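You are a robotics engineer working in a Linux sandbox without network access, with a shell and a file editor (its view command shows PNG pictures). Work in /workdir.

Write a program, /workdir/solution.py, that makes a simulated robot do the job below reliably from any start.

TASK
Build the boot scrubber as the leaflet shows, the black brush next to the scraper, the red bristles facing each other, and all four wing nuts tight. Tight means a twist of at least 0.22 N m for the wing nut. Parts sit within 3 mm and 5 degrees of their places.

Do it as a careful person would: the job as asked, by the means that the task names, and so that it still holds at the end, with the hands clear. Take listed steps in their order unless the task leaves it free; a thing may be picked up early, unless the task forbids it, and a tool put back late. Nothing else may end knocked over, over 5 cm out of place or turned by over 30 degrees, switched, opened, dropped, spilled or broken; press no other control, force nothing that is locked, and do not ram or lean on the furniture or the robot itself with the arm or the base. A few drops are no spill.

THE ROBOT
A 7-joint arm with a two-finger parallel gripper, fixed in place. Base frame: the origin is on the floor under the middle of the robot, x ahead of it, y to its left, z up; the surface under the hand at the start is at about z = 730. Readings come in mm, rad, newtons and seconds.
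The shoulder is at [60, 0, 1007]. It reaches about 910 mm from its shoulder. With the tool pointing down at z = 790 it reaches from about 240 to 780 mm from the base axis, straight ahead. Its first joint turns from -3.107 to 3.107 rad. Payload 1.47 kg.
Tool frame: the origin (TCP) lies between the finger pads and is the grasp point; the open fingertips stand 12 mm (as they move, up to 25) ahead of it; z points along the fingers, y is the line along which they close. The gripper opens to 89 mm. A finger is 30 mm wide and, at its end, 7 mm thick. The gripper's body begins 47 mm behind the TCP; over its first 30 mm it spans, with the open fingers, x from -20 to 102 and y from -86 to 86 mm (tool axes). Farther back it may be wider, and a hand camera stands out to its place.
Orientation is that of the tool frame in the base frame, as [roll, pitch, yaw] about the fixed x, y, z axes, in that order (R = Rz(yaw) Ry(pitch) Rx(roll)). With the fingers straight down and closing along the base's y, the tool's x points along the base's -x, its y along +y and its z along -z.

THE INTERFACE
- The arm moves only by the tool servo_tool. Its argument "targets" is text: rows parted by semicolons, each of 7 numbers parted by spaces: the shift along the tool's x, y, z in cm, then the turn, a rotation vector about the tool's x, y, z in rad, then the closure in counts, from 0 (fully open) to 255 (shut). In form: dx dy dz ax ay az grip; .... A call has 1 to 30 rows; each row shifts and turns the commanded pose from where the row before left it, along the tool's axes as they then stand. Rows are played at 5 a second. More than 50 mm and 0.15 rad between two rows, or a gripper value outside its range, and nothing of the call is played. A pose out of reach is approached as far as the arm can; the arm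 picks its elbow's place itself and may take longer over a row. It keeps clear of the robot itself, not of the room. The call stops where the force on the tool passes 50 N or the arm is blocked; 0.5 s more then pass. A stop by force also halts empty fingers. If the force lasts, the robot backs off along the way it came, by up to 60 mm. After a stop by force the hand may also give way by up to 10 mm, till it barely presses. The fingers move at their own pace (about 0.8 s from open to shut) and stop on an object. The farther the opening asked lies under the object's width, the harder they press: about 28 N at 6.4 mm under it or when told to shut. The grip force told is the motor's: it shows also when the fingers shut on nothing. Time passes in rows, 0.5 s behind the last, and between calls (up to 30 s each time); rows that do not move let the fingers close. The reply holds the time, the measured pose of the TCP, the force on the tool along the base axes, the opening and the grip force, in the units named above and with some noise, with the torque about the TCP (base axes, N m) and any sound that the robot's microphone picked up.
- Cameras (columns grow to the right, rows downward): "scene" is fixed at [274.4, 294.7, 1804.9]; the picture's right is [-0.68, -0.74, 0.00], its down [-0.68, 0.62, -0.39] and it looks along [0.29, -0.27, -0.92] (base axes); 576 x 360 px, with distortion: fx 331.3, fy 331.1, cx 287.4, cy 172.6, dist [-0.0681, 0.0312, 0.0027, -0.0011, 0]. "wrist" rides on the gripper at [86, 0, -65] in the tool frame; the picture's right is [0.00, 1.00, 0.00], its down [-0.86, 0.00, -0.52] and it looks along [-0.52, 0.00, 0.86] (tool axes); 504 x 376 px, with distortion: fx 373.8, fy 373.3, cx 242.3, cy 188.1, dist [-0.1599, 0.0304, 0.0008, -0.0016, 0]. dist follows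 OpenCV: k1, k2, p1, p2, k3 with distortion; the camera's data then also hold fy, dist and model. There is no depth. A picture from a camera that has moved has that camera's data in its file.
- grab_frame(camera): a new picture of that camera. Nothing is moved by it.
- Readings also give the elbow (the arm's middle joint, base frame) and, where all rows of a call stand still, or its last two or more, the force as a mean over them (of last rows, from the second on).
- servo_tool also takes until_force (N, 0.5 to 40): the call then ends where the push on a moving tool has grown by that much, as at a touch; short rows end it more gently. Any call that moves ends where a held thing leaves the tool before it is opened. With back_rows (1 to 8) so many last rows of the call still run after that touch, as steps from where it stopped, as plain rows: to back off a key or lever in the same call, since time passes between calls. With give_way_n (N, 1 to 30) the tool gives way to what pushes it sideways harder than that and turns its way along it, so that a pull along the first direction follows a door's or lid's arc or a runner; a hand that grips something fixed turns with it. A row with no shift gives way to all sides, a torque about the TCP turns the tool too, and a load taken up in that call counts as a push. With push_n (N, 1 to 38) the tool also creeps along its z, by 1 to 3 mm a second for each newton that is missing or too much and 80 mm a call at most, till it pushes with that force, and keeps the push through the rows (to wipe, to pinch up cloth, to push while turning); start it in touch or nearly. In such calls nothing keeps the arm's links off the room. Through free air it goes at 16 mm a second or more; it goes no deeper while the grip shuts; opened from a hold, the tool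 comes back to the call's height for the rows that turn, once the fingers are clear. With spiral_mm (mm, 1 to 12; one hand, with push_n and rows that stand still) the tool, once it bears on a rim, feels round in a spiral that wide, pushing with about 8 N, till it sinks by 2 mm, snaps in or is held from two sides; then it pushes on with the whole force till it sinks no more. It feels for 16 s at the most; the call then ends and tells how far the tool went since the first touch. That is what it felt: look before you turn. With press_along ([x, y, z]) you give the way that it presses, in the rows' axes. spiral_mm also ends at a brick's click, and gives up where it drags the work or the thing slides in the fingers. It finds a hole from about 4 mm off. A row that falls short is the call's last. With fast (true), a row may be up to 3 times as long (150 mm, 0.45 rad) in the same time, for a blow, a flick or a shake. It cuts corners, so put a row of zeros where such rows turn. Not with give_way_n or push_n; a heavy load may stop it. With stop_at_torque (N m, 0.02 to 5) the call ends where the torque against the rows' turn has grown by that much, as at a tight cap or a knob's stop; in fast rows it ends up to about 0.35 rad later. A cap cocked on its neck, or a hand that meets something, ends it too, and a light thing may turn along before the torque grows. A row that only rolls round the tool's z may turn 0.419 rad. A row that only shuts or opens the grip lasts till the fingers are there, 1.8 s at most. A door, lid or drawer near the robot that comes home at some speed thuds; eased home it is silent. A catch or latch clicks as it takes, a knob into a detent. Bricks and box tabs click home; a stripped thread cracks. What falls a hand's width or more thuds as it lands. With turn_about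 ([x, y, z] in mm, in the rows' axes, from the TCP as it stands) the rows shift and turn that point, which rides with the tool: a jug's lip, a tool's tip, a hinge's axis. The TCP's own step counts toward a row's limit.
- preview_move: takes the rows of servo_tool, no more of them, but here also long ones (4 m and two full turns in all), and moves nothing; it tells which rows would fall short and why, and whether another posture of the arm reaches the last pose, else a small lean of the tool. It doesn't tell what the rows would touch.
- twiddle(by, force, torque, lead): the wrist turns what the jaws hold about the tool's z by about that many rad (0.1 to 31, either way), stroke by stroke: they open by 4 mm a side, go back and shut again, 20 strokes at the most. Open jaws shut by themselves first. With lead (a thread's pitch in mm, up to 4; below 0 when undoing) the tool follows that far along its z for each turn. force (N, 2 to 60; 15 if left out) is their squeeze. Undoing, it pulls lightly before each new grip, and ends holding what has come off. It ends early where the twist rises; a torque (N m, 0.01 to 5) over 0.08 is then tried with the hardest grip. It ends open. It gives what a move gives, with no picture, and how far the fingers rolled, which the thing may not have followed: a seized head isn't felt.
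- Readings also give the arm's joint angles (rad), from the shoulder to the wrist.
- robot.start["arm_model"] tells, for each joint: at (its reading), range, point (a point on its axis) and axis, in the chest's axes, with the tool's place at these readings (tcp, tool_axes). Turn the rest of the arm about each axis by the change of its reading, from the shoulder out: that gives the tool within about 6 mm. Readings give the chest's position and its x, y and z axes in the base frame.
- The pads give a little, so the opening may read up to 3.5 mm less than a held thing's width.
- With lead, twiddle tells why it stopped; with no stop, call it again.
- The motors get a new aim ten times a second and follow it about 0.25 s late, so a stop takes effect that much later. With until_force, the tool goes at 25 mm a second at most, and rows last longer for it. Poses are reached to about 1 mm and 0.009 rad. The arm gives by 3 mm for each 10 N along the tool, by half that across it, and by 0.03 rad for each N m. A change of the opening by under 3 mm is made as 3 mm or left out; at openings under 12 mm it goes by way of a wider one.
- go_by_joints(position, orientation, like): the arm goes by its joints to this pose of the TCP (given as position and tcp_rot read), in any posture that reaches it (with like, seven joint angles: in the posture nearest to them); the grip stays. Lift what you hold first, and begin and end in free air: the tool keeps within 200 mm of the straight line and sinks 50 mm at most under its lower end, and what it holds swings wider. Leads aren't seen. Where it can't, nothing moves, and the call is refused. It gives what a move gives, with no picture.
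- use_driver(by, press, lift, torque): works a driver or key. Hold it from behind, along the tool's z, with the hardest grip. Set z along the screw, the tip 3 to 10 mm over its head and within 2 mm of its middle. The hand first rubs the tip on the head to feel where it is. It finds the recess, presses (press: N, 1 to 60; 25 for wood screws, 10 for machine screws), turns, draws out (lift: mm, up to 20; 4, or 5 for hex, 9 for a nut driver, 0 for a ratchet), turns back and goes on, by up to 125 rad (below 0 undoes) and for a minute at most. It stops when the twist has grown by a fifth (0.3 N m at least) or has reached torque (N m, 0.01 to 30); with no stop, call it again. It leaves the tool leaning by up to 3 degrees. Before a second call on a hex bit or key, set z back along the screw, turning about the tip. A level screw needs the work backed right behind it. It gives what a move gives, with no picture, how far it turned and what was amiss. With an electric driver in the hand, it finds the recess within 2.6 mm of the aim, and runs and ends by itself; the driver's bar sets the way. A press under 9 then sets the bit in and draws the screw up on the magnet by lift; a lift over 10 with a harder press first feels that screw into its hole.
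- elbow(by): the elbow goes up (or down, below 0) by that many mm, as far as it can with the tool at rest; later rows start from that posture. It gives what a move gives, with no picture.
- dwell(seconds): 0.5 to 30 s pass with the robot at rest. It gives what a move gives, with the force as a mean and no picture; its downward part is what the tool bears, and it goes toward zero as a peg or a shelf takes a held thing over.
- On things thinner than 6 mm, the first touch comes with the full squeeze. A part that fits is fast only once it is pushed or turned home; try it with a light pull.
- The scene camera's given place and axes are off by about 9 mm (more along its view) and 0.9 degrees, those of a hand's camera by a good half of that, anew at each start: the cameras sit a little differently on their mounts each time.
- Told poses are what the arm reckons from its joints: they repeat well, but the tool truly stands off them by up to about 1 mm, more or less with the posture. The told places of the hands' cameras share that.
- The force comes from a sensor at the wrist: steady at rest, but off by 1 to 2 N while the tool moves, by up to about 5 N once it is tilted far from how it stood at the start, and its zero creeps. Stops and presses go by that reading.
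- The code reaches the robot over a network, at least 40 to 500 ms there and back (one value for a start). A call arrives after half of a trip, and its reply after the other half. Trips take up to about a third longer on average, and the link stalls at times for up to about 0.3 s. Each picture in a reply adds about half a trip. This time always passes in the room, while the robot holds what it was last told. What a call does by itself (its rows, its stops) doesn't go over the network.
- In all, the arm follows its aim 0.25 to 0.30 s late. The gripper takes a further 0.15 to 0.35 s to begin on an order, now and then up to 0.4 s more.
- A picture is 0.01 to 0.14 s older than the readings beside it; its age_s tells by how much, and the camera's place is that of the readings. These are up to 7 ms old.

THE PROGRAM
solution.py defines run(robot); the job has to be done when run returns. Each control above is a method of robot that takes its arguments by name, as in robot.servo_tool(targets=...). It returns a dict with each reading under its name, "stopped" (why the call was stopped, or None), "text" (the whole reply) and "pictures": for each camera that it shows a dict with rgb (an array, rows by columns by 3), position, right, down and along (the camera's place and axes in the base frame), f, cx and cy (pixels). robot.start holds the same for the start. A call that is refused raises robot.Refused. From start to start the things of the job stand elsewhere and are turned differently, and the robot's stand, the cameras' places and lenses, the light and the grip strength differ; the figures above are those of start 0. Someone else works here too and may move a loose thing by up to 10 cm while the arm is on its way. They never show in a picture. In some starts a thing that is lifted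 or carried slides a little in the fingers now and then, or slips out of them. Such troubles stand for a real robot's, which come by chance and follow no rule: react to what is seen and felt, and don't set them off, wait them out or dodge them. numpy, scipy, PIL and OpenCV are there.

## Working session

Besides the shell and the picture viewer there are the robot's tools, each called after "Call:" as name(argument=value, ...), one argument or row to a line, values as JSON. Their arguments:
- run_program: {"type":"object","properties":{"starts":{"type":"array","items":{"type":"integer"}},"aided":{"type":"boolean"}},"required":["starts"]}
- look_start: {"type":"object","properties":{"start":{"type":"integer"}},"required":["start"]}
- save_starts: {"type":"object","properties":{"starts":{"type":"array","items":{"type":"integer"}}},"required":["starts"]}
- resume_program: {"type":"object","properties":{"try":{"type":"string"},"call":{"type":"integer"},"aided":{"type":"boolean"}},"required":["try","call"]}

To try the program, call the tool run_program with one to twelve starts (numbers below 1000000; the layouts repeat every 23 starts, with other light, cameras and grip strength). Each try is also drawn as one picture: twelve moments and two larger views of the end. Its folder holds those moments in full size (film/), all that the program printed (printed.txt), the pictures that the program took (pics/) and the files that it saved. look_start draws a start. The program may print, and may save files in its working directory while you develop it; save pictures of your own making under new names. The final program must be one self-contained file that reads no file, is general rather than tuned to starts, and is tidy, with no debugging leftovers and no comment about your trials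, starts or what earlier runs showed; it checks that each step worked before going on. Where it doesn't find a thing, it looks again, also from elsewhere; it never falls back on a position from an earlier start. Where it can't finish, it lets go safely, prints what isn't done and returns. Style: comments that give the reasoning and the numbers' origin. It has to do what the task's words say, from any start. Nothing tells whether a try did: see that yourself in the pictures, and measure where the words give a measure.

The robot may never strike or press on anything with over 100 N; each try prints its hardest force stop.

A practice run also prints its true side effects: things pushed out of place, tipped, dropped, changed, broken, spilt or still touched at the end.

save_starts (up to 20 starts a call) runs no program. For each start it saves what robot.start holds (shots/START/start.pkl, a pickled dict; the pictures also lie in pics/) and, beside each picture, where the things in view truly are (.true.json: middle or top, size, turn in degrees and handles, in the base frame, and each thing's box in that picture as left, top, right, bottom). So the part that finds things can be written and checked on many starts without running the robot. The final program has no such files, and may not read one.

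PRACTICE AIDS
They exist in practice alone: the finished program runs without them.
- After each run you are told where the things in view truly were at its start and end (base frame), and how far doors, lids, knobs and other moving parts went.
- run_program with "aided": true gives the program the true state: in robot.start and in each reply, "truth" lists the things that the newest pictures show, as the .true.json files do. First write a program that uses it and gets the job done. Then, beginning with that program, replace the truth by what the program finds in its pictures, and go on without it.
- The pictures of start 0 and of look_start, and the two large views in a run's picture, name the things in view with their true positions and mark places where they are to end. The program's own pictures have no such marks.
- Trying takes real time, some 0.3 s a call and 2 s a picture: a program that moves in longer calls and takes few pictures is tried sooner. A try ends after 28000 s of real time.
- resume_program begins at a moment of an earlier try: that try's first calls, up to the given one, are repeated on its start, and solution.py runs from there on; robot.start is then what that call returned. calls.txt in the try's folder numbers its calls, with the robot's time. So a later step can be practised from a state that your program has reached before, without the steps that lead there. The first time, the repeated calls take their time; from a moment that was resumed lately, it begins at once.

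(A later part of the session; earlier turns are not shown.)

```bash
cd /workdir/dev; wc -l p*.py; ls /workdir /workdir/runs | head -100
```

```text
   133 p1_geom.py
   210 p2_view.py
   216 p3_parts.py
   377 p4_scene.py
   185 p5_arm.py
   403 p6_plan.py
   636 p7_job.py
  2160 total
/workdir:
dev
dev_018
dev_020
dev_027
pics
runs
shots
solution.py
start0

/workdir/runs:
002_start1
004_start0
005_start0
006_start20
007_start20
008_start1
008_start15
008_start3
008_start5
008_start7
008_start8
009_start0
010_start0
011_start0
011_start1
011_start20
011_start3
012_start0
012_start1
012_start20
012_start3
013_start1
013_start20
013_start3
013_start8
014_start20
015_start20
016_start12
016_start6
016_start8
016_start9
017_start0
017_start31
017_start7
017_start8
018_start10
018_start13
018_start15
018_start16
018_start2
018_start4
018_start7
018_start8
019_start51
019_start57
019_start60
019_start63
019_start64
019_start65
019_start67
019_start68
020_start69
020_start70
020_start72
020_start74
020_start75
020_start77
020_start78
020_start80
020_start81
020_start89
021_start74
022_start89
023_start74
024_start74
025_start100
025_start103
025_start106
025_start109
025_start110
025_start111
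025_start112
025_start113
025_start92
025_start94
025_start95
025_start97
026_start106
026_start112
027_start116
027_start119
027_start121
027_start122
027_start124
027_start125
027_start127
027_start128
```

```bash
cd /workdir/dev; cat p7_job.py | head -420
```

```text
# ----------------------------------------------------------------------------------------
# The job
# ----------------------------------------------------------------------------------------
PITCH = 1.25    # M8
TIGHT = 0.36    # N m: well over the 0.22 asked for, whatever the sensor's noise of about 0.02
# A nut is turned like a key: the fingers stand 13 mm apart round its wings, clear of the 8 mm stud, so the
# wings have 0.35 rad of play each way. Opened to 47 mm the fingers pass round the wings' 39.
KEY_SLOT, KEY_PLAY, KEY_FREE = 13.0, 0.35, 47.0
# The fingertips' height over a nut's foot: for turning it, and for pinching its wings above the stud's end.
KEY_HEIGHT, PINCH_HEIGHT = 12.5, STUD_TOP - NUT_SEAT + 1.6
# The leaflet's steps: the kind of part, and its seats in the base's frame.
STEPS = [
    (BROWN, [shift(x) @ turn(Z, 90) for x in POCKETS_X[:0:-1]]),
    (BLACK, [shift(POCKETS_X[0]) @ turn(Z, 90)]),
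    (SCRAPER, [shift(SLOT_X) @ turn(Z, 90)]),
    (TUBE, [shift(x, y) for x, y in STUDS]),
    (SIDE, [shift(12, y, BRUSH_SEAT) @ turn(Z, 180 if y > 0 else 0) for y in STUDS_Y]),
    (STRIP, [shift(12, y, STRIP_SEAT) for y in STUDS_Y]),
    (NUT, [shift(x, y, THREAD_START) for x, y in STUDS]),
]
# The height of each long part in its middle, where it is pressed home.
TOPS = {BROWN: BRISTLE_TOP, BLACK: BRISTLE_TOP, SCRAPER: 44.0, SIDE: 34.0, STRIP: 3.0}
# A hole takes its stud from about 1 mm off, and the arm is true to about as much; so these aims are tried in turn.
AIMS = [(0, 0), (-1.2, 0), (1.2, 0), (0, -1.2), (0, 1.2), (-1.2, -1.2), (1.2, 1.2), (-1.2, 1.2), (1.2, -1.2), (-2.4, 0), (2.4, 0)]
HAND_CORNERS = np.vstack([solid.corners for solid in GRIPPER_BODY] + [box((-15, 15), (-52, 52), (0, 24)).corners])


class Hand:
    """Moving about over the kit, and looking at it."""

    def __init__(self, robot):
        self.arm = Arm(robot)
        self.kinematics = self.arm.kinematics
        # Over the tallest thing, a nut on its stud (101 mm), with 12 mm to spare.
        self.safe_height = ROUGH_PLATE_HEIGHT + 113
        self.bench_middle = 0.0
        # What is in the fingers, its pose in the tool frame, its width there, and the pose it was taken from.
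        self.part = self.held = self.width = self.origin = None

    def lowest(self, tool):
        points = HAND_CORNERS if self.part is None else np.vstack([HAND_CORNERS, carry(self.held, self.part.kind.corners)])
        return carry(tool, points)[:, 2].min()

    def raised(self, tool, height):
        """The pose from which all of the hand and its load is above `height`, drawn in as far as the reach needs."""
        return self.kinematics.drawn_in(shift(z=max(0, height - self.lowest(tool))) @ tool)

    def rise(self, height=None):
        goal = self.raised(self.arm.target, height or self.safe_height)
        if goal[2, 3] > self.arm.target[2, 3] + 1:
            self.arm.move(goal)

    def is_clear(self, joints):
        """Whether hand and wrist are above everything on the bench, and not beyond its free stretch."""
        tool, points, _ = self.kinematics.forward(joints)
        aside = abs(np.r_[carry(tool, HAND_CORNERS)[:, 1], points[5:, 1]] - self.bench_middle).max()
        return min(self.lowest(tool), points[5:, 2].min() - WRIST_RADIUS) > self.safe_height - 6 and aside < HALF_BENCH + 15

    def cross_to(self, goal):
        """Up, and over everything to above the goal."""
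        arm, solve = self.arm, self.kinematics.solve
        posture = solve(goal)
        for extra in (0, 20, 45, 80, 130) if posture is not None else ():
            start, end = (self.raised(T, self.safe_height + extra) for T in (arm.target, goal))
            first, last = solve(start, arm.joints), solve(end, posture)
            first = arm.joints if first is None else first
            if last is None or not all(map(self.is_clear, np.linspace(first, last, 16))):
                continue
            self.rise(self.safe_height + extra)
            if abs(last - first).max() < 0.3 and not arm.adrift:
                return arm.move(end)
            # A long swing that is refused may still be made in parts.
            if arm.swing_to(end, last) or all(arm.swing_to(self.kinematics.forward(joints)[0], joints)
                                              for joints in np.linspace(first, last, 4)[1:]):
                return
            arm.adrift = False
        raise Trouble("no clear way was found")

    def picture(self):
        view = self.arm.picture()
        if self.part is not None:
            view.load = [(solid, view.tool @ self.held) for solid in self.part.kind.solids]
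        return view

    def bearing(self, point):
        return np.degrees(np.arctan2(point[1], point[0] - self.kinematics.shoulder[0]))

    def look_at(self, point, distance, turned=0, tilts=(25, 31, 15, 40, 5)):
        """A picture with the point in its middle; `turned` is the camera's bearing, from pointing away from the robot."""
        for more, aside, tilt in itertools.product((0, 30, 60), (turned, turned / 2, 0, 35, -35), tilts):
            tool = pointing(self.bearing(point) + aside, tilt)
            tool = placed(tool, point - carry(tool @ self.arm.mount, (distance + more) * Z))
            joints = self.kinematics.solve(tool) if self.lowest(tool) > self.safe_height - 4 else None
            if joints is not None and self.is_clear(joints):
                self.cross_to(tool)
                return self.picture()
        return None

    def look_round(self, point, distance, bearings, opening=FULLY_OPEN, **options):
        self.arm.set_opening(opening if self.part is None else 0)
        views = [view for view in (self.look_at(point, distance, turned, **options) for turned in bearings) if view]
        if not views:
            raise Trouble("the camera cannot be brought there")
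        return views


class Job(Hand):
    def __init__(self, robot):
        super().__init__(robot)
        LOG['arm'] = self.arm  #DEV
        self.scene, self.base_in_doubt = None, False
        self.intended, self.failed = [], []    # the tool's pose in the grasp that is under way, and in those that went wrong

    # -- Finding the base and the parts --

    def find_base(self):
        arm = self.arm
        # The arm may be in any posture, so it first brings its elbow up, well over everything.
        ready = shift(480, 0, self.safe_height + 140) @ pointing(0)
        self.rise(self.safe_height + 80)
        arm.swing_to(ready, self.kinematics.solve(ready))
        for x, y in ((640, 0), (640, 220), (640, -220), (480, 0), (480, 250), (480, -250)):
            views = self.look_round(np.array([x, y, ROUGH_PLATE_HEIGHT]), 370, (0,), tilts=(31, 20, 40))
            arm.balance = colour_balance(views[0])
            views[0].set_balance(arm.balance)
            for base in plates_in(views[0])[:2]:
                # From several sides and with several openings, so that camera and base can be told apart.
                for turned, opening in ((100, 40), (-100, FULLY_OPEN), (-30, 15)):
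                    views += self.look_round(base[:3, 3], 290, (turned,), opening, tilts=(10, 20, 31))
                arm.mount, base = calibrate(views, base)
                value, _ = contrast([PLATE_OUTLINE], base, views, [finger_bodies(v.tool, v.opening) for v in views])
                log('base', base[:3, 3], heading(base), value, 'mount', six(step_between(STATED_MOUNT, arm.mount)))  #DEV
                if value > 0.65:
                    self.scene, self.safe_height, self.bench_middle = Scene(base), base[2, 3] + 113, base[1, 3]
                    pickle.dump((arm.mount, arm.balance, base), open('calibration.pkl', 'wb'))  #DEV
                    return views
        raise Trouble("the base was not found")

    def check_base(self):
        """After a bump, see where the base is. True if it has moved."""
        before = self.scene.base
        if self.base_in_doubt:
            self.scene.follow_base(self.look_round(self.scene.base[:3, 3], 330, (0, 80, -80)))
            log('   base checked', self.scene.base_rating[0], six(self.scene.base_rating[1]))  #DEV
            self.base_in_doubt = False
        return self.scene.base is not before

    def take_in(self, views, least=CONVINCING):
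        self.scene.forget_what_has_gone(views)
        known = list(self.scene.parts)  #DEV
        self.scene.search(views, least)
        for p in self.scene.parts:  #DEV
            if p not in known: log('   found', desc(p), p.value, true_of(p, views[-1]))  #DEV
        note(views[-1], self.scene.parts)  #DEV

    def look_over(self, x, y, distance=340, turned=0):
        """A picture of a place given in the board's frame."""
        self.arm.set_opening(FULLY_OPEN)
        return self.look_at(carry(self.scene.board, (x, y, BOARD_TOP)), distance, turned, tilts=(31, 40, 20, 10, 0))

    def survey(self, earlier):
        views = [self.look_over(x, y) for x, y in ((50, 280), (-170, 280), (-170, -280), (50, -280))]
        self.take_in(earlier + [view for view in views if view])

    def search_for(self, kind):
        """Look round where it was last seen, then all over the table, and again from other sides."""
        grid = [(x, y) for y in (-280, 0, 280, 430, -430) for x in (50, -150, -300)]
        last = self.scene.last_seen.get(kind)
        if last is not None:
            last = carry(inverse(self.scene.board), last)[:2]
            grid = [last] + sorted(grid, key=lambda spot: np.linalg.norm(spot - last))
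        earlier = []
        for turned, least in ((0, CONVINCING), (70, 0.6), (-70, STILL_THERE)):
            for x, y in grid:
                view = self.look_over(x, y, 300, turned)
                if view:
                    earlier = earlier[-1:] + [view]
                    self.take_in(earlier, least)
                if self.scene.loose(kind):
                    return
        raise GiveUp(f"no loose {kind.name} was found")

    # -- Taking a part --

    def close_in(self, part, seats):
        """Bring the open fingers over a part, look at it from there, and return the plan that still holds."""
        arm, scene, views = self.arm, self.scene, []
        if part.kind.small or part.tries > 1:
            views = self.look_round(part.middle, 245, ((0,), (60, -60), (-100, 0), (100, 0))[(part.tries - 1) % 4])
        elif part.kind in (BROWN, BLACK):    # from straight above only one ragged end shows, so first look broadside
            views = self.look_round(part.middle, 245, ((heading(part.T) - self.bearing(part.middle)) % 180 - 90,))
        for _ in range(5):
            if views:
                if not scene.confirm(part, views[-2:]):
                    log('   not confirmed', views[-1].n, desc(part), part.value, true_of(part, views[-1])); note(views[-1], [part])  #DEV
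                    scene.forget(part)
                    self.take_in(views[-1:])
                    raise Trouble("it is not where it was")
                log('   seen', views[-1].n, desc(part), part.value, true_of(part, views[-1]))  #DEV
                self.take_in(views[-1:])
            plan = Planner(scene, self.kinematics, part, arm.target, self.failed).plan(seats)
            if plan is None:
                raise Trouble("the hand cannot get at it")
            if isinstance(plan, Shove):
                if len(views) > 1:
                    return plan
                views += self.look_round(part.middle, 245, (60,))
                continue
            grasp = plan.grasp
            self.intended = [grasp.tool]
            above = self.raised(grasp.tool, carry(part.T, part.kind.corners)[:, 2].max() + 15)
            arm.set_opening(grasp.opening)
            off = step_between(arm.target, above)
            if views and np.linalg.norm(off[:3]) < 15 and np.linalg.norm(off[3:]) < 0.4:
                if np.linalg.norm(off * (1, 1, 0, 30, 30, 30)) > 3:
                    arm.move(above)
                log('   plan', 'final' if plan.final else 'stage', attitude(grasp.tool), 'w', grasp.width, grasp.opening, 'cost', grasp.cost, 'grounded' * grasp.grounded, 'rough' * grasp.rough, '->', plan.goal[:3, 3], attitude(plan.goal @ inverse(part.T) @ grasp.tool))  #DEV
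                return plan
            self.cross_to(above)
            arm.move(above)
            views.append(self.picture())
        raise Trouble("its pose would not settle")

    def descend(self, tool, opening):
        arm = self.arm
        if abs(arm.opening - opening) > 3:
            arm.grip(opening)
        if arm.feel(tool, 6, 5) and arm.tool[2, 3] > tool[2, 3] + 3:
            raise Trouble("the fingers met something")

    def push(self, part, shove):
        arm = self.arm
        log('   shove', attitude(shove.tool), shove.tool[:3, 3], shove.way)  #DEV
        arm.set_opening(0)
        self.cross_to(shove.tool)
        arm.move(self.raised(shove.tool, carry(part.T, part.kind.corners)[:, 2].max() + 15))
        self.descend(shove.tool, 0)
        arm.feel(pose(shove.way) @ shove.tool, 7, 2.5)
        log('     pushed', (arm.tool - shove.tool)[:3, 3], arm.force, arm.stopped)  #DEV
        part.T = shove.result
        arm.move(pose(-8 * unit(shove.way)) @ arm.target)
        self.rise()

    def close_on(self, width, tolerance):
        self.arm.grip(0)
        if self.arm.opening < 1.5 or abs(self.arm.opening - width) > tolerance:
            raise Trouble(f"the fingers closed to {self.arm.opening:.1f} mm")

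    def take(self, part, grasp):
        arm = self.arm
        self.descend(shift(z=5 if grasp.grounded else 0) @ grasp.tool, grasp.opening)
        if grasp.grounded:
            arm.feel(shift(z=-5) @ grasp.tool, 3)
        self.close_on(grasp.width, 20 if grasp.rough else 2 if grasp.width < 5 else 3.5)
        log('   grip', arm.opening, 'off', six(step_between(grasp.tool, arm.tool))[:3], 'f', arm.force)  #DEV
        # Closing centres the part between the pads; in the other two directions it stays where it was.
        held = inverse(grasp.tool) @ part.T
        held[:3, 3] -= step_between(grasp.tool, arm.tool)[:3] * (1, 0, 1)
        if part.kind in (BROWN, BLACK):    # pads that lean on a brush roll it about half way square to themselves
            middle = pose(carry(held, part.kind.middle))
            held = middle @ pose(rotation=rotation_of(swing(held[:3, 1], Y * np.sign(held[1, 1])) / 2)) @ inverse(middle) @ held
        self.part, self.held, self.width, self.origin = part, held, arm.opening, part.T

    def has_turned(self):
        """Whether the held part has gone into the fingers another way, so that they have closed further."""
        return self.arm.opening < self.width - min(4, self.width / 2)

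    def measure_in_hand(self, view):
        """Follow a slide of the held part; False if the picture leaves its pose in doubt."""
        if self.arm.opening < 1.5:
            raise Trouble("it has slipped out")
        held = None if self.has_turned() else pose_in_hand(self.part.kind, self.held, view)
        log_hand(self, view, held)  #DEV
        if held is not None:
            self.held = held
        return held is not None

    def let_go(self):
        self.part.T = self.arm.tool @ self.held
        self.arm.grip(self.arm.opening + RELEASE)
        self.part = None

    # -- Putting it down, or building it in --

    def put_down(self, goal):
        arm, part = self.arm, self.part
        self.cross_to(goal @ inverse(self.held))
        leeway = 22 if self.measure_in_hand(self.picture()) else 22 + part.kind.radius / 2    # it may hang lower than it did
        tool = goal @ inverse(self.held)
        arm.move(self.raised(shift(z=leeway) @ tool, 0))
        if not arm.feel(shift(z=4) @ tool, 4, 4):
            arm.feel(shift(z=-8) @ tool, 3)
        log('   put down dz', arm.tool[2, 3] - tool[2, 3], arm.stopped is not None)  #DEV
        self.let_go()
        if part.kind in FALLEN_BRUSHES:    # it leans on the lower finger, and topples as that is drawn out
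            arm.move(arm.target @ shift(z=-40), 8)
            self.scene.forget(part)
        self.rise()
        if part.kind.small and lean_of(part) < 45:
            part.T = (self.scene.resting_poses(part.kind, stood_up(part)) + [part.T])[0]

    def scoop_up(self, part):
        """Take the scraper by its faces from where it overhangs the brushes."""
        arm = self.arm
        way = Planner(self.scene, self.kinematics, part, arm.target).scoop(part.T)
        if way is None:
            raise Trouble("the hand cannot get under it")
        (behind, under, last), leaning = way
        arm.set_opening(SCOOP_OPENING)
        self.cross_to(behind)
        arm.move(self.raised(behind, part.T[2, 3] + 15))
        for tool in (behind, under):
            self.descend(tool, SCOOP_OPENING)
        arm.feel(last, 6, 3)
        self.close_on(4, 2)
        log('   scooped', arm.opening, 'f', arm.force)  #DEV
        part.kind, part.T = SCRAPER, leaning
        self.part, self.held, self.width, self.origin = part, inverse(last) @ leaning, arm.opening, leaning

    def enter(self, seated, way):
        """Lower the part from over its seat till it is guided. `seated` is the tool's pose at the end, `way` mm under that."""
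        arm, kind = self.arm, self.part.kind
        mouth = shift(z=way) @ seated

        def is_in():    # told by the reading: far out, the arm gives by a millimetre a newton before a touch ends a move
            return arm.tool[2, 3] < mouth[2, 3] - 3.5

        if arm.feel(shift(z=3) @ mouth, 5, 5):
            log('   too high', arm.tool[2, 3] - mouth[2, 3], 'f', arm.force)  #DEV
            return False
        arm.feel(shift(z=-6.5) @ mouth, 3)
        if is_in():
            return True
        log('   touch at', arm.tool[2, 3] - mouth[2, 3], 'f', arm.force, 't', arm.torque * 100)  #DEV
        if kind in (SIDE, STRIP):    # pressed on one stud, these would pivot in the fingers
            return False
        # A graze on the edge gives way to a firmer push, or to a steady one; a true miss is felt out in a spiral.
        arm.feel(shift(z=-9) @ mouth, 7)
        log('   firmer', arm.tool[2, 3] - mouth[2, 3], 'f', arm.force, 'stopped' * bool(arm.stopped))  #DEV
        for search in ({}, {"spiral_mm": 4}):
            if not is_in():
                self.base_in_doubt |= bool(search)
                arm.rows([STILL] * 6, push_n=8, press_along=(arm.tool[:3, :3].T @ -Z).round(4).tolist(), **search)
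                log('   spiral to' if search else '   pushed to', (arm.tool - seated)[:3, 3], 'way', way, arm.stopped)  #DEV
        # Far off its aim, a small part has only slid down beside the stud.
        return is_in() and np.linalg.norm((arm.tool - seated)[:2, 3]) < (4.8 if kind.small else 8)

    def pass_shoulder(self, height):
        """Feel the part past the studs' shoulders, which it meets with the tool at this height."""
        arm = self.arm
        level = placed(arm.target, (*arm.target[:2, 3], height))
        # A firm push on one shoulder would pivot a side brush in the fingers and wedge it, so the touch is light.
        for aim in 0.6 * np.array(AIMS):    # it passes from about 0.6 mm off
            arm.feel(shift(*aim, 4) @ level, 6, 4)
            arm.feel(shift(*aim, -5) @ level, 3)
            log('   shoulder', aim, arm.tool[2, 3] - height, 'f', arm.force, 't', arm.torque * 100, 'stopped' * bool(arm.stopped))  #DEV
            if arm.tool[2, 3] < height - 3.5:
                return

    def build_in(self, goal):
        """Lower the held part into a seat, and return its pose there."""
        arm, scene, kind, as_taken = self.arm, self.scene, self.part.kind, self.held
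        seat, way = inverse(scene.base) @ goal, scene.base[2, 3] + ENTRY[kind] - carry(goal, kind.corners)[:, 2].min()
        aims = iter(AIMS)
        for count in range(len(AIMS) if kind in (SIDE, STRIP) else 5):
            if self.check_base():
                aims = iter(AIMS)
            goal, planner = scene.base @ seat, Planner(scene, self.kinematics, self.part, arm.target)
            self.cross_to(shift(z=way) @ goal @ inverse(self.held))
            view = self.picture()
            in_doubt = not self.measure_in_hand(view) and (count > 3 or self.has_turned())
            if in_doubt or not planner.can_build_in(self.held, self.width, goal, spare=0):
                break
            if count == 0 and scene.base_has_moved(view):
                log('   base has moved')  #DEV
                self.base_in_doubt = True
                continue
            seated = shift(*next(aims)) @ goal @ inverse(self.held)
            arm.move(shift(z=way + 15) @ seated)
            if self.enter(seated, way):
                if kind in (TUBE, SIDE):
                    self.pass_shoulder(seated[2, 3] + way - STUD_TOP + SHOULDER)
                # A slide in the fingers is not always seen rightly, so the hand feels on as far as it would have without.
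                depth = min(T[2, 3] + planner.drop(T, self.width) for T in (seated, goal @ inverse(as_taken)))
                if arm.tool[2, 3] > depth + 2:
                    arm.feel(shift(z=depth + 1 - arm.target[2, 3]) @ arm.target, 14, 4)
                log('   lowered', (arm.tool - seated)[:3, 3], 'drop', depth - seated[2, 3], 'f', arm.force, 'stopped' * bool(arm.stopped))  #DEV
                return goal
        self.base_in_doubt = True
        raise Trouble("it would not go in")

    def press_on(self, point, top, force):
        """Press with shut fingers from the height `top` down to a point; returns how far above it they were stopped."""
        arm = self.arm
        self.rise(top + 14)
        tool = arm.target
        tip = np.r_[carry(tool, fingertip(0) * Z)[:2], finger_points(tool, 0)[:, 2].min()]
        tool = self.raised(pose(point - tip) @ tool, 0)
        arm.rows([0] + arm.steps_to(shift(z=top - point[2] + 10) @ tool, 30))
        if arm.opening > 3:
            raise Trouble("the fingers closed on something")
        arm.feel(shift(z=-12) @ tool, force, 2.5)
        return arm.tool[2, 3] - tool[2, 3]

    def is_seated(self, part, goal):
        """Whether a part that was let go sits in its place: a long one is pressed home and felt, a tube is looked at."""
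        kind = part.kind
        if kind is TUBE:
            self.rise()
            for turned in (0, 70, -70):
                view = self.look_at(carry(goal, kind.middle), 230, turned) if turned else self.picture()
                blockers = view and self.scene.blockers(kind, goal, [view], part)
                T = view and fit(kind.features, goal, [view], blockers, FLAT / (8, 8, 1, 1, 1, 8), pose(goal[:3, 3]), (2, 0.6))
                log('   seated?', view and (view.n, contrast(kind.features, T, [view], blockers), (T - goal)[:3, 3]))  #DEV
                if view and contrast(kind.features, T, [view], blockers)[0] > 0.4 and np.linalg.norm((T - goal)[:3, 3]) < 3:
                    return True
            return False
        # A part on two studs may have wedged askew, high on them; a firm press on its higher end frees it.
        top = max(carry(T, kind.corners)[:, 2].max() for T in (part.T, goal))
        for along in (0, 40, -40, 0) if kind in (SIDE, STRIP) else (0,):
```

```bash
cd /workdir/dev; sed -n 420,640p p7_job.py
```

```text
        for along in (0, 40, -40, 0) if kind in (SIDE, STRIP) else (0,):
            excess = self.press_on(carry(goal, (along, 0, TOPS[kind])), top, 18 if along else 10)
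            log('   pressed', along, excess, 'f', self.arm.force)  #DEV
            if excess < -2:
                return False
            if along == 0 and excess < 3:    # the arm gives by 1 mm of these
                return True
        return False

    # -- Turning the nuts --

    def key_pose(self, tool, nut, height):
        """The pose nearest to `tool` with the fingertips so high on a nut, as upright over it as the reach allows."""
        tips = nut.T[:3, 3] + height * Z
        away = unit((tips - self.kinematics.shoulder) * (1, 1, 0))
        for lean in np.radians(np.arange(0, 12, 0.5)):
            rotation = rotation_of(swing(tool[:3, 2], unit(away * np.tan(lean) - Z))) @ tool[:3, :3]
            key = pose(tips, rotation) @ shift(z=-fingertip(KEY_SLOT))
            if self.kinematics.stretch(key) < STRETCH - 2:
                break
        return key

    def steps_to_key(self, nut, height):
        return self.arm.steps_to(self.key_pose(self.arm.target, nut, height), 5, eased=False)

    def tighten(self, nut, idle_force, idle_torque):
        """Pinch the wings and turn on in small steps. True once the twist, measured at rest, is enough."""
        arm = self.arm

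        def twist():
            return (idle_torque - arm.torque) @ arm.tool[:3, 2]

        # Fingers that pinch the stud instead would feel its friction as a twist, so they are set higher then.
        for higher in (0, 1, 2):
            arm.rows([KEY_SLOT] * bool(higher) + self.steps_to_key(nut, PINCH_HEIGHT + higher) + [0, STILL])
            log('     pinch', higher, arm.joints[6], twist(), 'w', arm.opening, arm.squeeze)  #DEV
            if arm.opening < 6 or twist() >= TIGHT:
                break
        else:
            return False
        while twist() < TIGHT and arm.opening > 1.5 and arm.joints[6] < 2.85:
            arm.rows(rolling(0.12 if twist() < 0.22 else 0.06) + [STILL] * 2)
            log('     twist', arm.joints[6], twist(), 'w', arm.opening, arm.squeeze, 'f', arm.force)  #DEV
            if np.linalg.norm((arm.force - idle_force)[:2]) > 9:    # it has only one wing, and would drag the base
                return False
        return twist() >= TIGHT and arm.opening > 1.5

    def turn_nut(self, nut, snug):
        """With the open fingers round a nut, turn it down in half turns till it is snug, and then tight."""
        arm, idle = self.arm, (self.arm.force, self.arm.torque)
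        seat = self.scene.base[2, 3] + NUT_SEAT
        # The thread is 5.6 turns long. Each stroke ends at 1.6 rad of the last joint, which leaves 1.2 to tighten with.
        for _ in range(17):
            if snug:
                if nut.T[2, 3] < seat + 4:    # the count of turns is rough
                    nut.T[2, 3] = seat
                nut.tight = self.tighten(nut, *idle)
                if nut.tight or arm.opening < 1.5:
                    break
            back = rolling(-np.pi - KEY_PLAY) if arm.joints[6] > 1.0 else []
            arm.rows([KEY_FREE if back else KEY_SLOT] + self.steps_to_key(nut, KEY_HEIGHT) + back + [KEY_SLOT])
            start = arm.joints[6]
            snug = not arm.rows(rolling(1.6 - start), stop_at_torque=0.1)
            log('     stroke', start, arm.joints[6], 'z', nut.T[2, 3] - seat, 'f', arm.force, 'tz', arm.torque[2] * 100, 'w', arm.opening, 'stopped' * snug)  #DEV
            nut.T[2, 3] = max(seat, nut.T[2, 3] - PITCH * max(0, arm.joints[6] - start - KEY_PLAY) / (2 * np.pi))
            if snug:
                arm.rows(rolling(-0.25))    # the fingers come square to the wings
        log('   tight' if nut.tight else '   NOT TIGHT', 'z', nut.T[2, 3] - seat)  #DEV
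        nut.T = placed(turn(Z, heading(arm.tool)), nut.T[:3, 3])
        nut.run_down = nut.tight
        arm.grip(KEY_FREE)
        if not nut.tight:
            self.base_in_doubt = True
            raise Trouble("the nut did not get tight")

    def revisit(self, nut):
        """Look at a nut on its stud, and go on turning it from where it is."""
        arm, scene = self.arm, self.scene
        self.check_base()
        views = []
        for turned in (0, 80, -80):
            views += self.look_round(nut.middle, 215, (turned,))
            if scene.follow_nut(nut, views):
                break
        else:
            scene.forget(nut)
            raise Trouble("the nut is not on its stud")
        log('   nut seen', views[-1].n, desc(nut), nut.value, 'z', nut.T[2, 3] - scene.base[2, 3] - NUT_SEAT, true_of(nut, views[-1]))  #DEV
        snug = nut.run_down or nut.T[2, 3] < scene.base[2, 3] + NUT_SEAT + 4
        if snug:
            nut.T[2, 3] = scene.base[2, 3] + NUT_SEAT
        keys = [self.key_pose(pointing(heading(nut.T) + half), nut, PINCH_HEIGHT if snug else KEY_HEIGHT) for half in (0, 180)]
        key = min(keys, key=lambda T: abs((heading(T) - self.bearing(T[:3, 3]) + 150) % 360 - 180))
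        arm.set_opening(KEY_FREE)
        self.cross_to(key)
        self.descend(key, KEY_FREE)
        self.turn_nut(nut, snug)

    # -- The steps in their order --

    def attempt(self, kind, seats):
        """One go at bringing a part nearer to being built in."""
        scene = self.scene
        if scene.slack_nuts():
            return self.revisit(scene.slack_nuts()[0])
        self.check_base()
        seats = self.empty(kind, seats)
        if not scene.loose(kind):
            self.search_for(kind)
        # What stands goes first, and what is near the robot before what lies behind it.
        part = min(scene.loose(kind), key=lambda p: (p.tries, lean_of(p) > 35, np.linalg.norm(p.middle[:2])))
        log('fetch', desc(part), 'call', LOG['call'])  #DEV
        part.tries += 1
        plan = self.close_in(part, seats)
        if isinstance(plan, Shove):
            return self.push(part, plan)
        self.take(part, plan.grasp)
        goal = plan.goal
        if not plan.final:
            self.put_down(goal)
            part.tries = 0
            if part.kind is not FLAT_SCRAPER:
                return
            self.scoop_up(part)
            goal = next(Planner(scene, self.kinematics, part, self.arm.target).ways_in(self.held, self.width, seats), seats[0])
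        goal = self.build_in(goal)
        self.let_go()
        if kind is not NUT and not self.is_seated(part, goal):
            self.base_in_doubt = True
            raise Trouble("it does not sit in its place")
        part.T, part.built_in = goal, True
        if kind is NUT:
            self.turn_nut(part, snug=False)

    def empty(self, kind, seats):
        filled = [part.middle for part in self.scene.parts if part.kind is kind and part.built_in]
        seats = [self.scene.base @ seat for seat in seats]
        return [seat for seat in seats if all(np.linalg.norm((carry(seat, kind.middle) - middle)[:2]) > 20 for middle in filled)]

    def lay_aside(self):
        """Put the held part down on a free spot, or else back. The scraper only stands where it came from."""
        part = self.part
        self.rise()
        part.T = self.arm.tool @ self.held
        planner = Planner(self.scene, self.kinematics, part, self.arm.target)
        spots = [] if part.kind is SCRAPER else planner.free_spots()
        goals = (goal for leans in planner.leans(False) for goal in planner.ways_down(self.held, self.width, spots, leans))
        self.put_down(next(goals, self.origin))

    def recover(self):
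        """Free the hand after a step has gone wrong."""
        arm = self.arm
        for _ in range(3):
            try:
                if self.part is not None:
                    arm.grip(0)
                    if arm.opening > 1.5:
                        return self.lay_aside()
                    self.part.T = arm.tool @ self.held
                    self.scene.forget(self.part)
                    self.part = None
                if arm.closure == 255:
                    arm.grip(arm.opening + RELEASE)
                return self.rise()
            except Trouble as trouble:
                log('TROUBLE in recover', trouble)  #DEV
                arm.rows(arm.steps_to(shift(z=15) @ arm.target, 10))
        if self.part is not None:
            arm.feel(shift(z=-200) @ arm.target, 4, 4)
            self.let_go()

    def persist(self, is_done, action, tries, failure):
        """Repeat an action, clearing up after each mishap, till its aim is reached."""
        for _ in range(tries):
            if is_done():
                return
            if self.scene: checkpoint(self)  #DEV
            self.intended = []
            try:
                action()
            except Trouble as trouble:
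                log('TROUBLE', trouble)  #DEV
                self.failed += self.intended
                self.recover()
        if not is_done():
            raise GiveUp(failure)

    def carry_out(self, kind, seats):
        self.persist(lambda: not self.empty(kind, seats) and not self.scene.slack_nuts(), lambda: self.attempt(kind, seats),
                     7 * len(seats) + 5, f"a {kind.name} could not be built in")

    def build(self):
        self.persist(lambda: self.scene, lambda: self.survey(self.find_base()), 3, "the base was not found")
        for kind, seats in STEPS:
            self.carry_out(kind, seats)
        # Each nut is tried once more: its neighbour may have drawn the strip down since.
        for part in self.scene.parts:
            part.tight = False
        self.carry_out(*STEPS[-1])


def run(robot):
    robot = Spy(robot)  #DEV
    job = Job(robot)
    restore(job)  #DEV
    try:
        job.build()
        print("The boot scrubber is built, and its four wing nuts are tight.")
    except Exception as reason:    # whatever went wrong, what is held has to be put down
        log(traceback.format_exc())  #DEV
        built = [part.kind for part in job.scene.parts if part.built_in and (part.tight or part.kind is not NUT)] if job.scene else []
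        left = [f"{kind.count - built.count(kind)} x {kind.name}" for kind, _ in STEPS if built.count(kind) < kind.count]
        print(f"Not finished: {reason}. Not built in: {', '.join(left) or 'nothing'}.")
    finally:  #DEV
        log('end', time.time() - LOG['t0'])  #DEV
    job.recover()
    job.arm.rows(job.arm.steps_to(job.raised(job.arm.target, job.safe_height + 60), 45))
```

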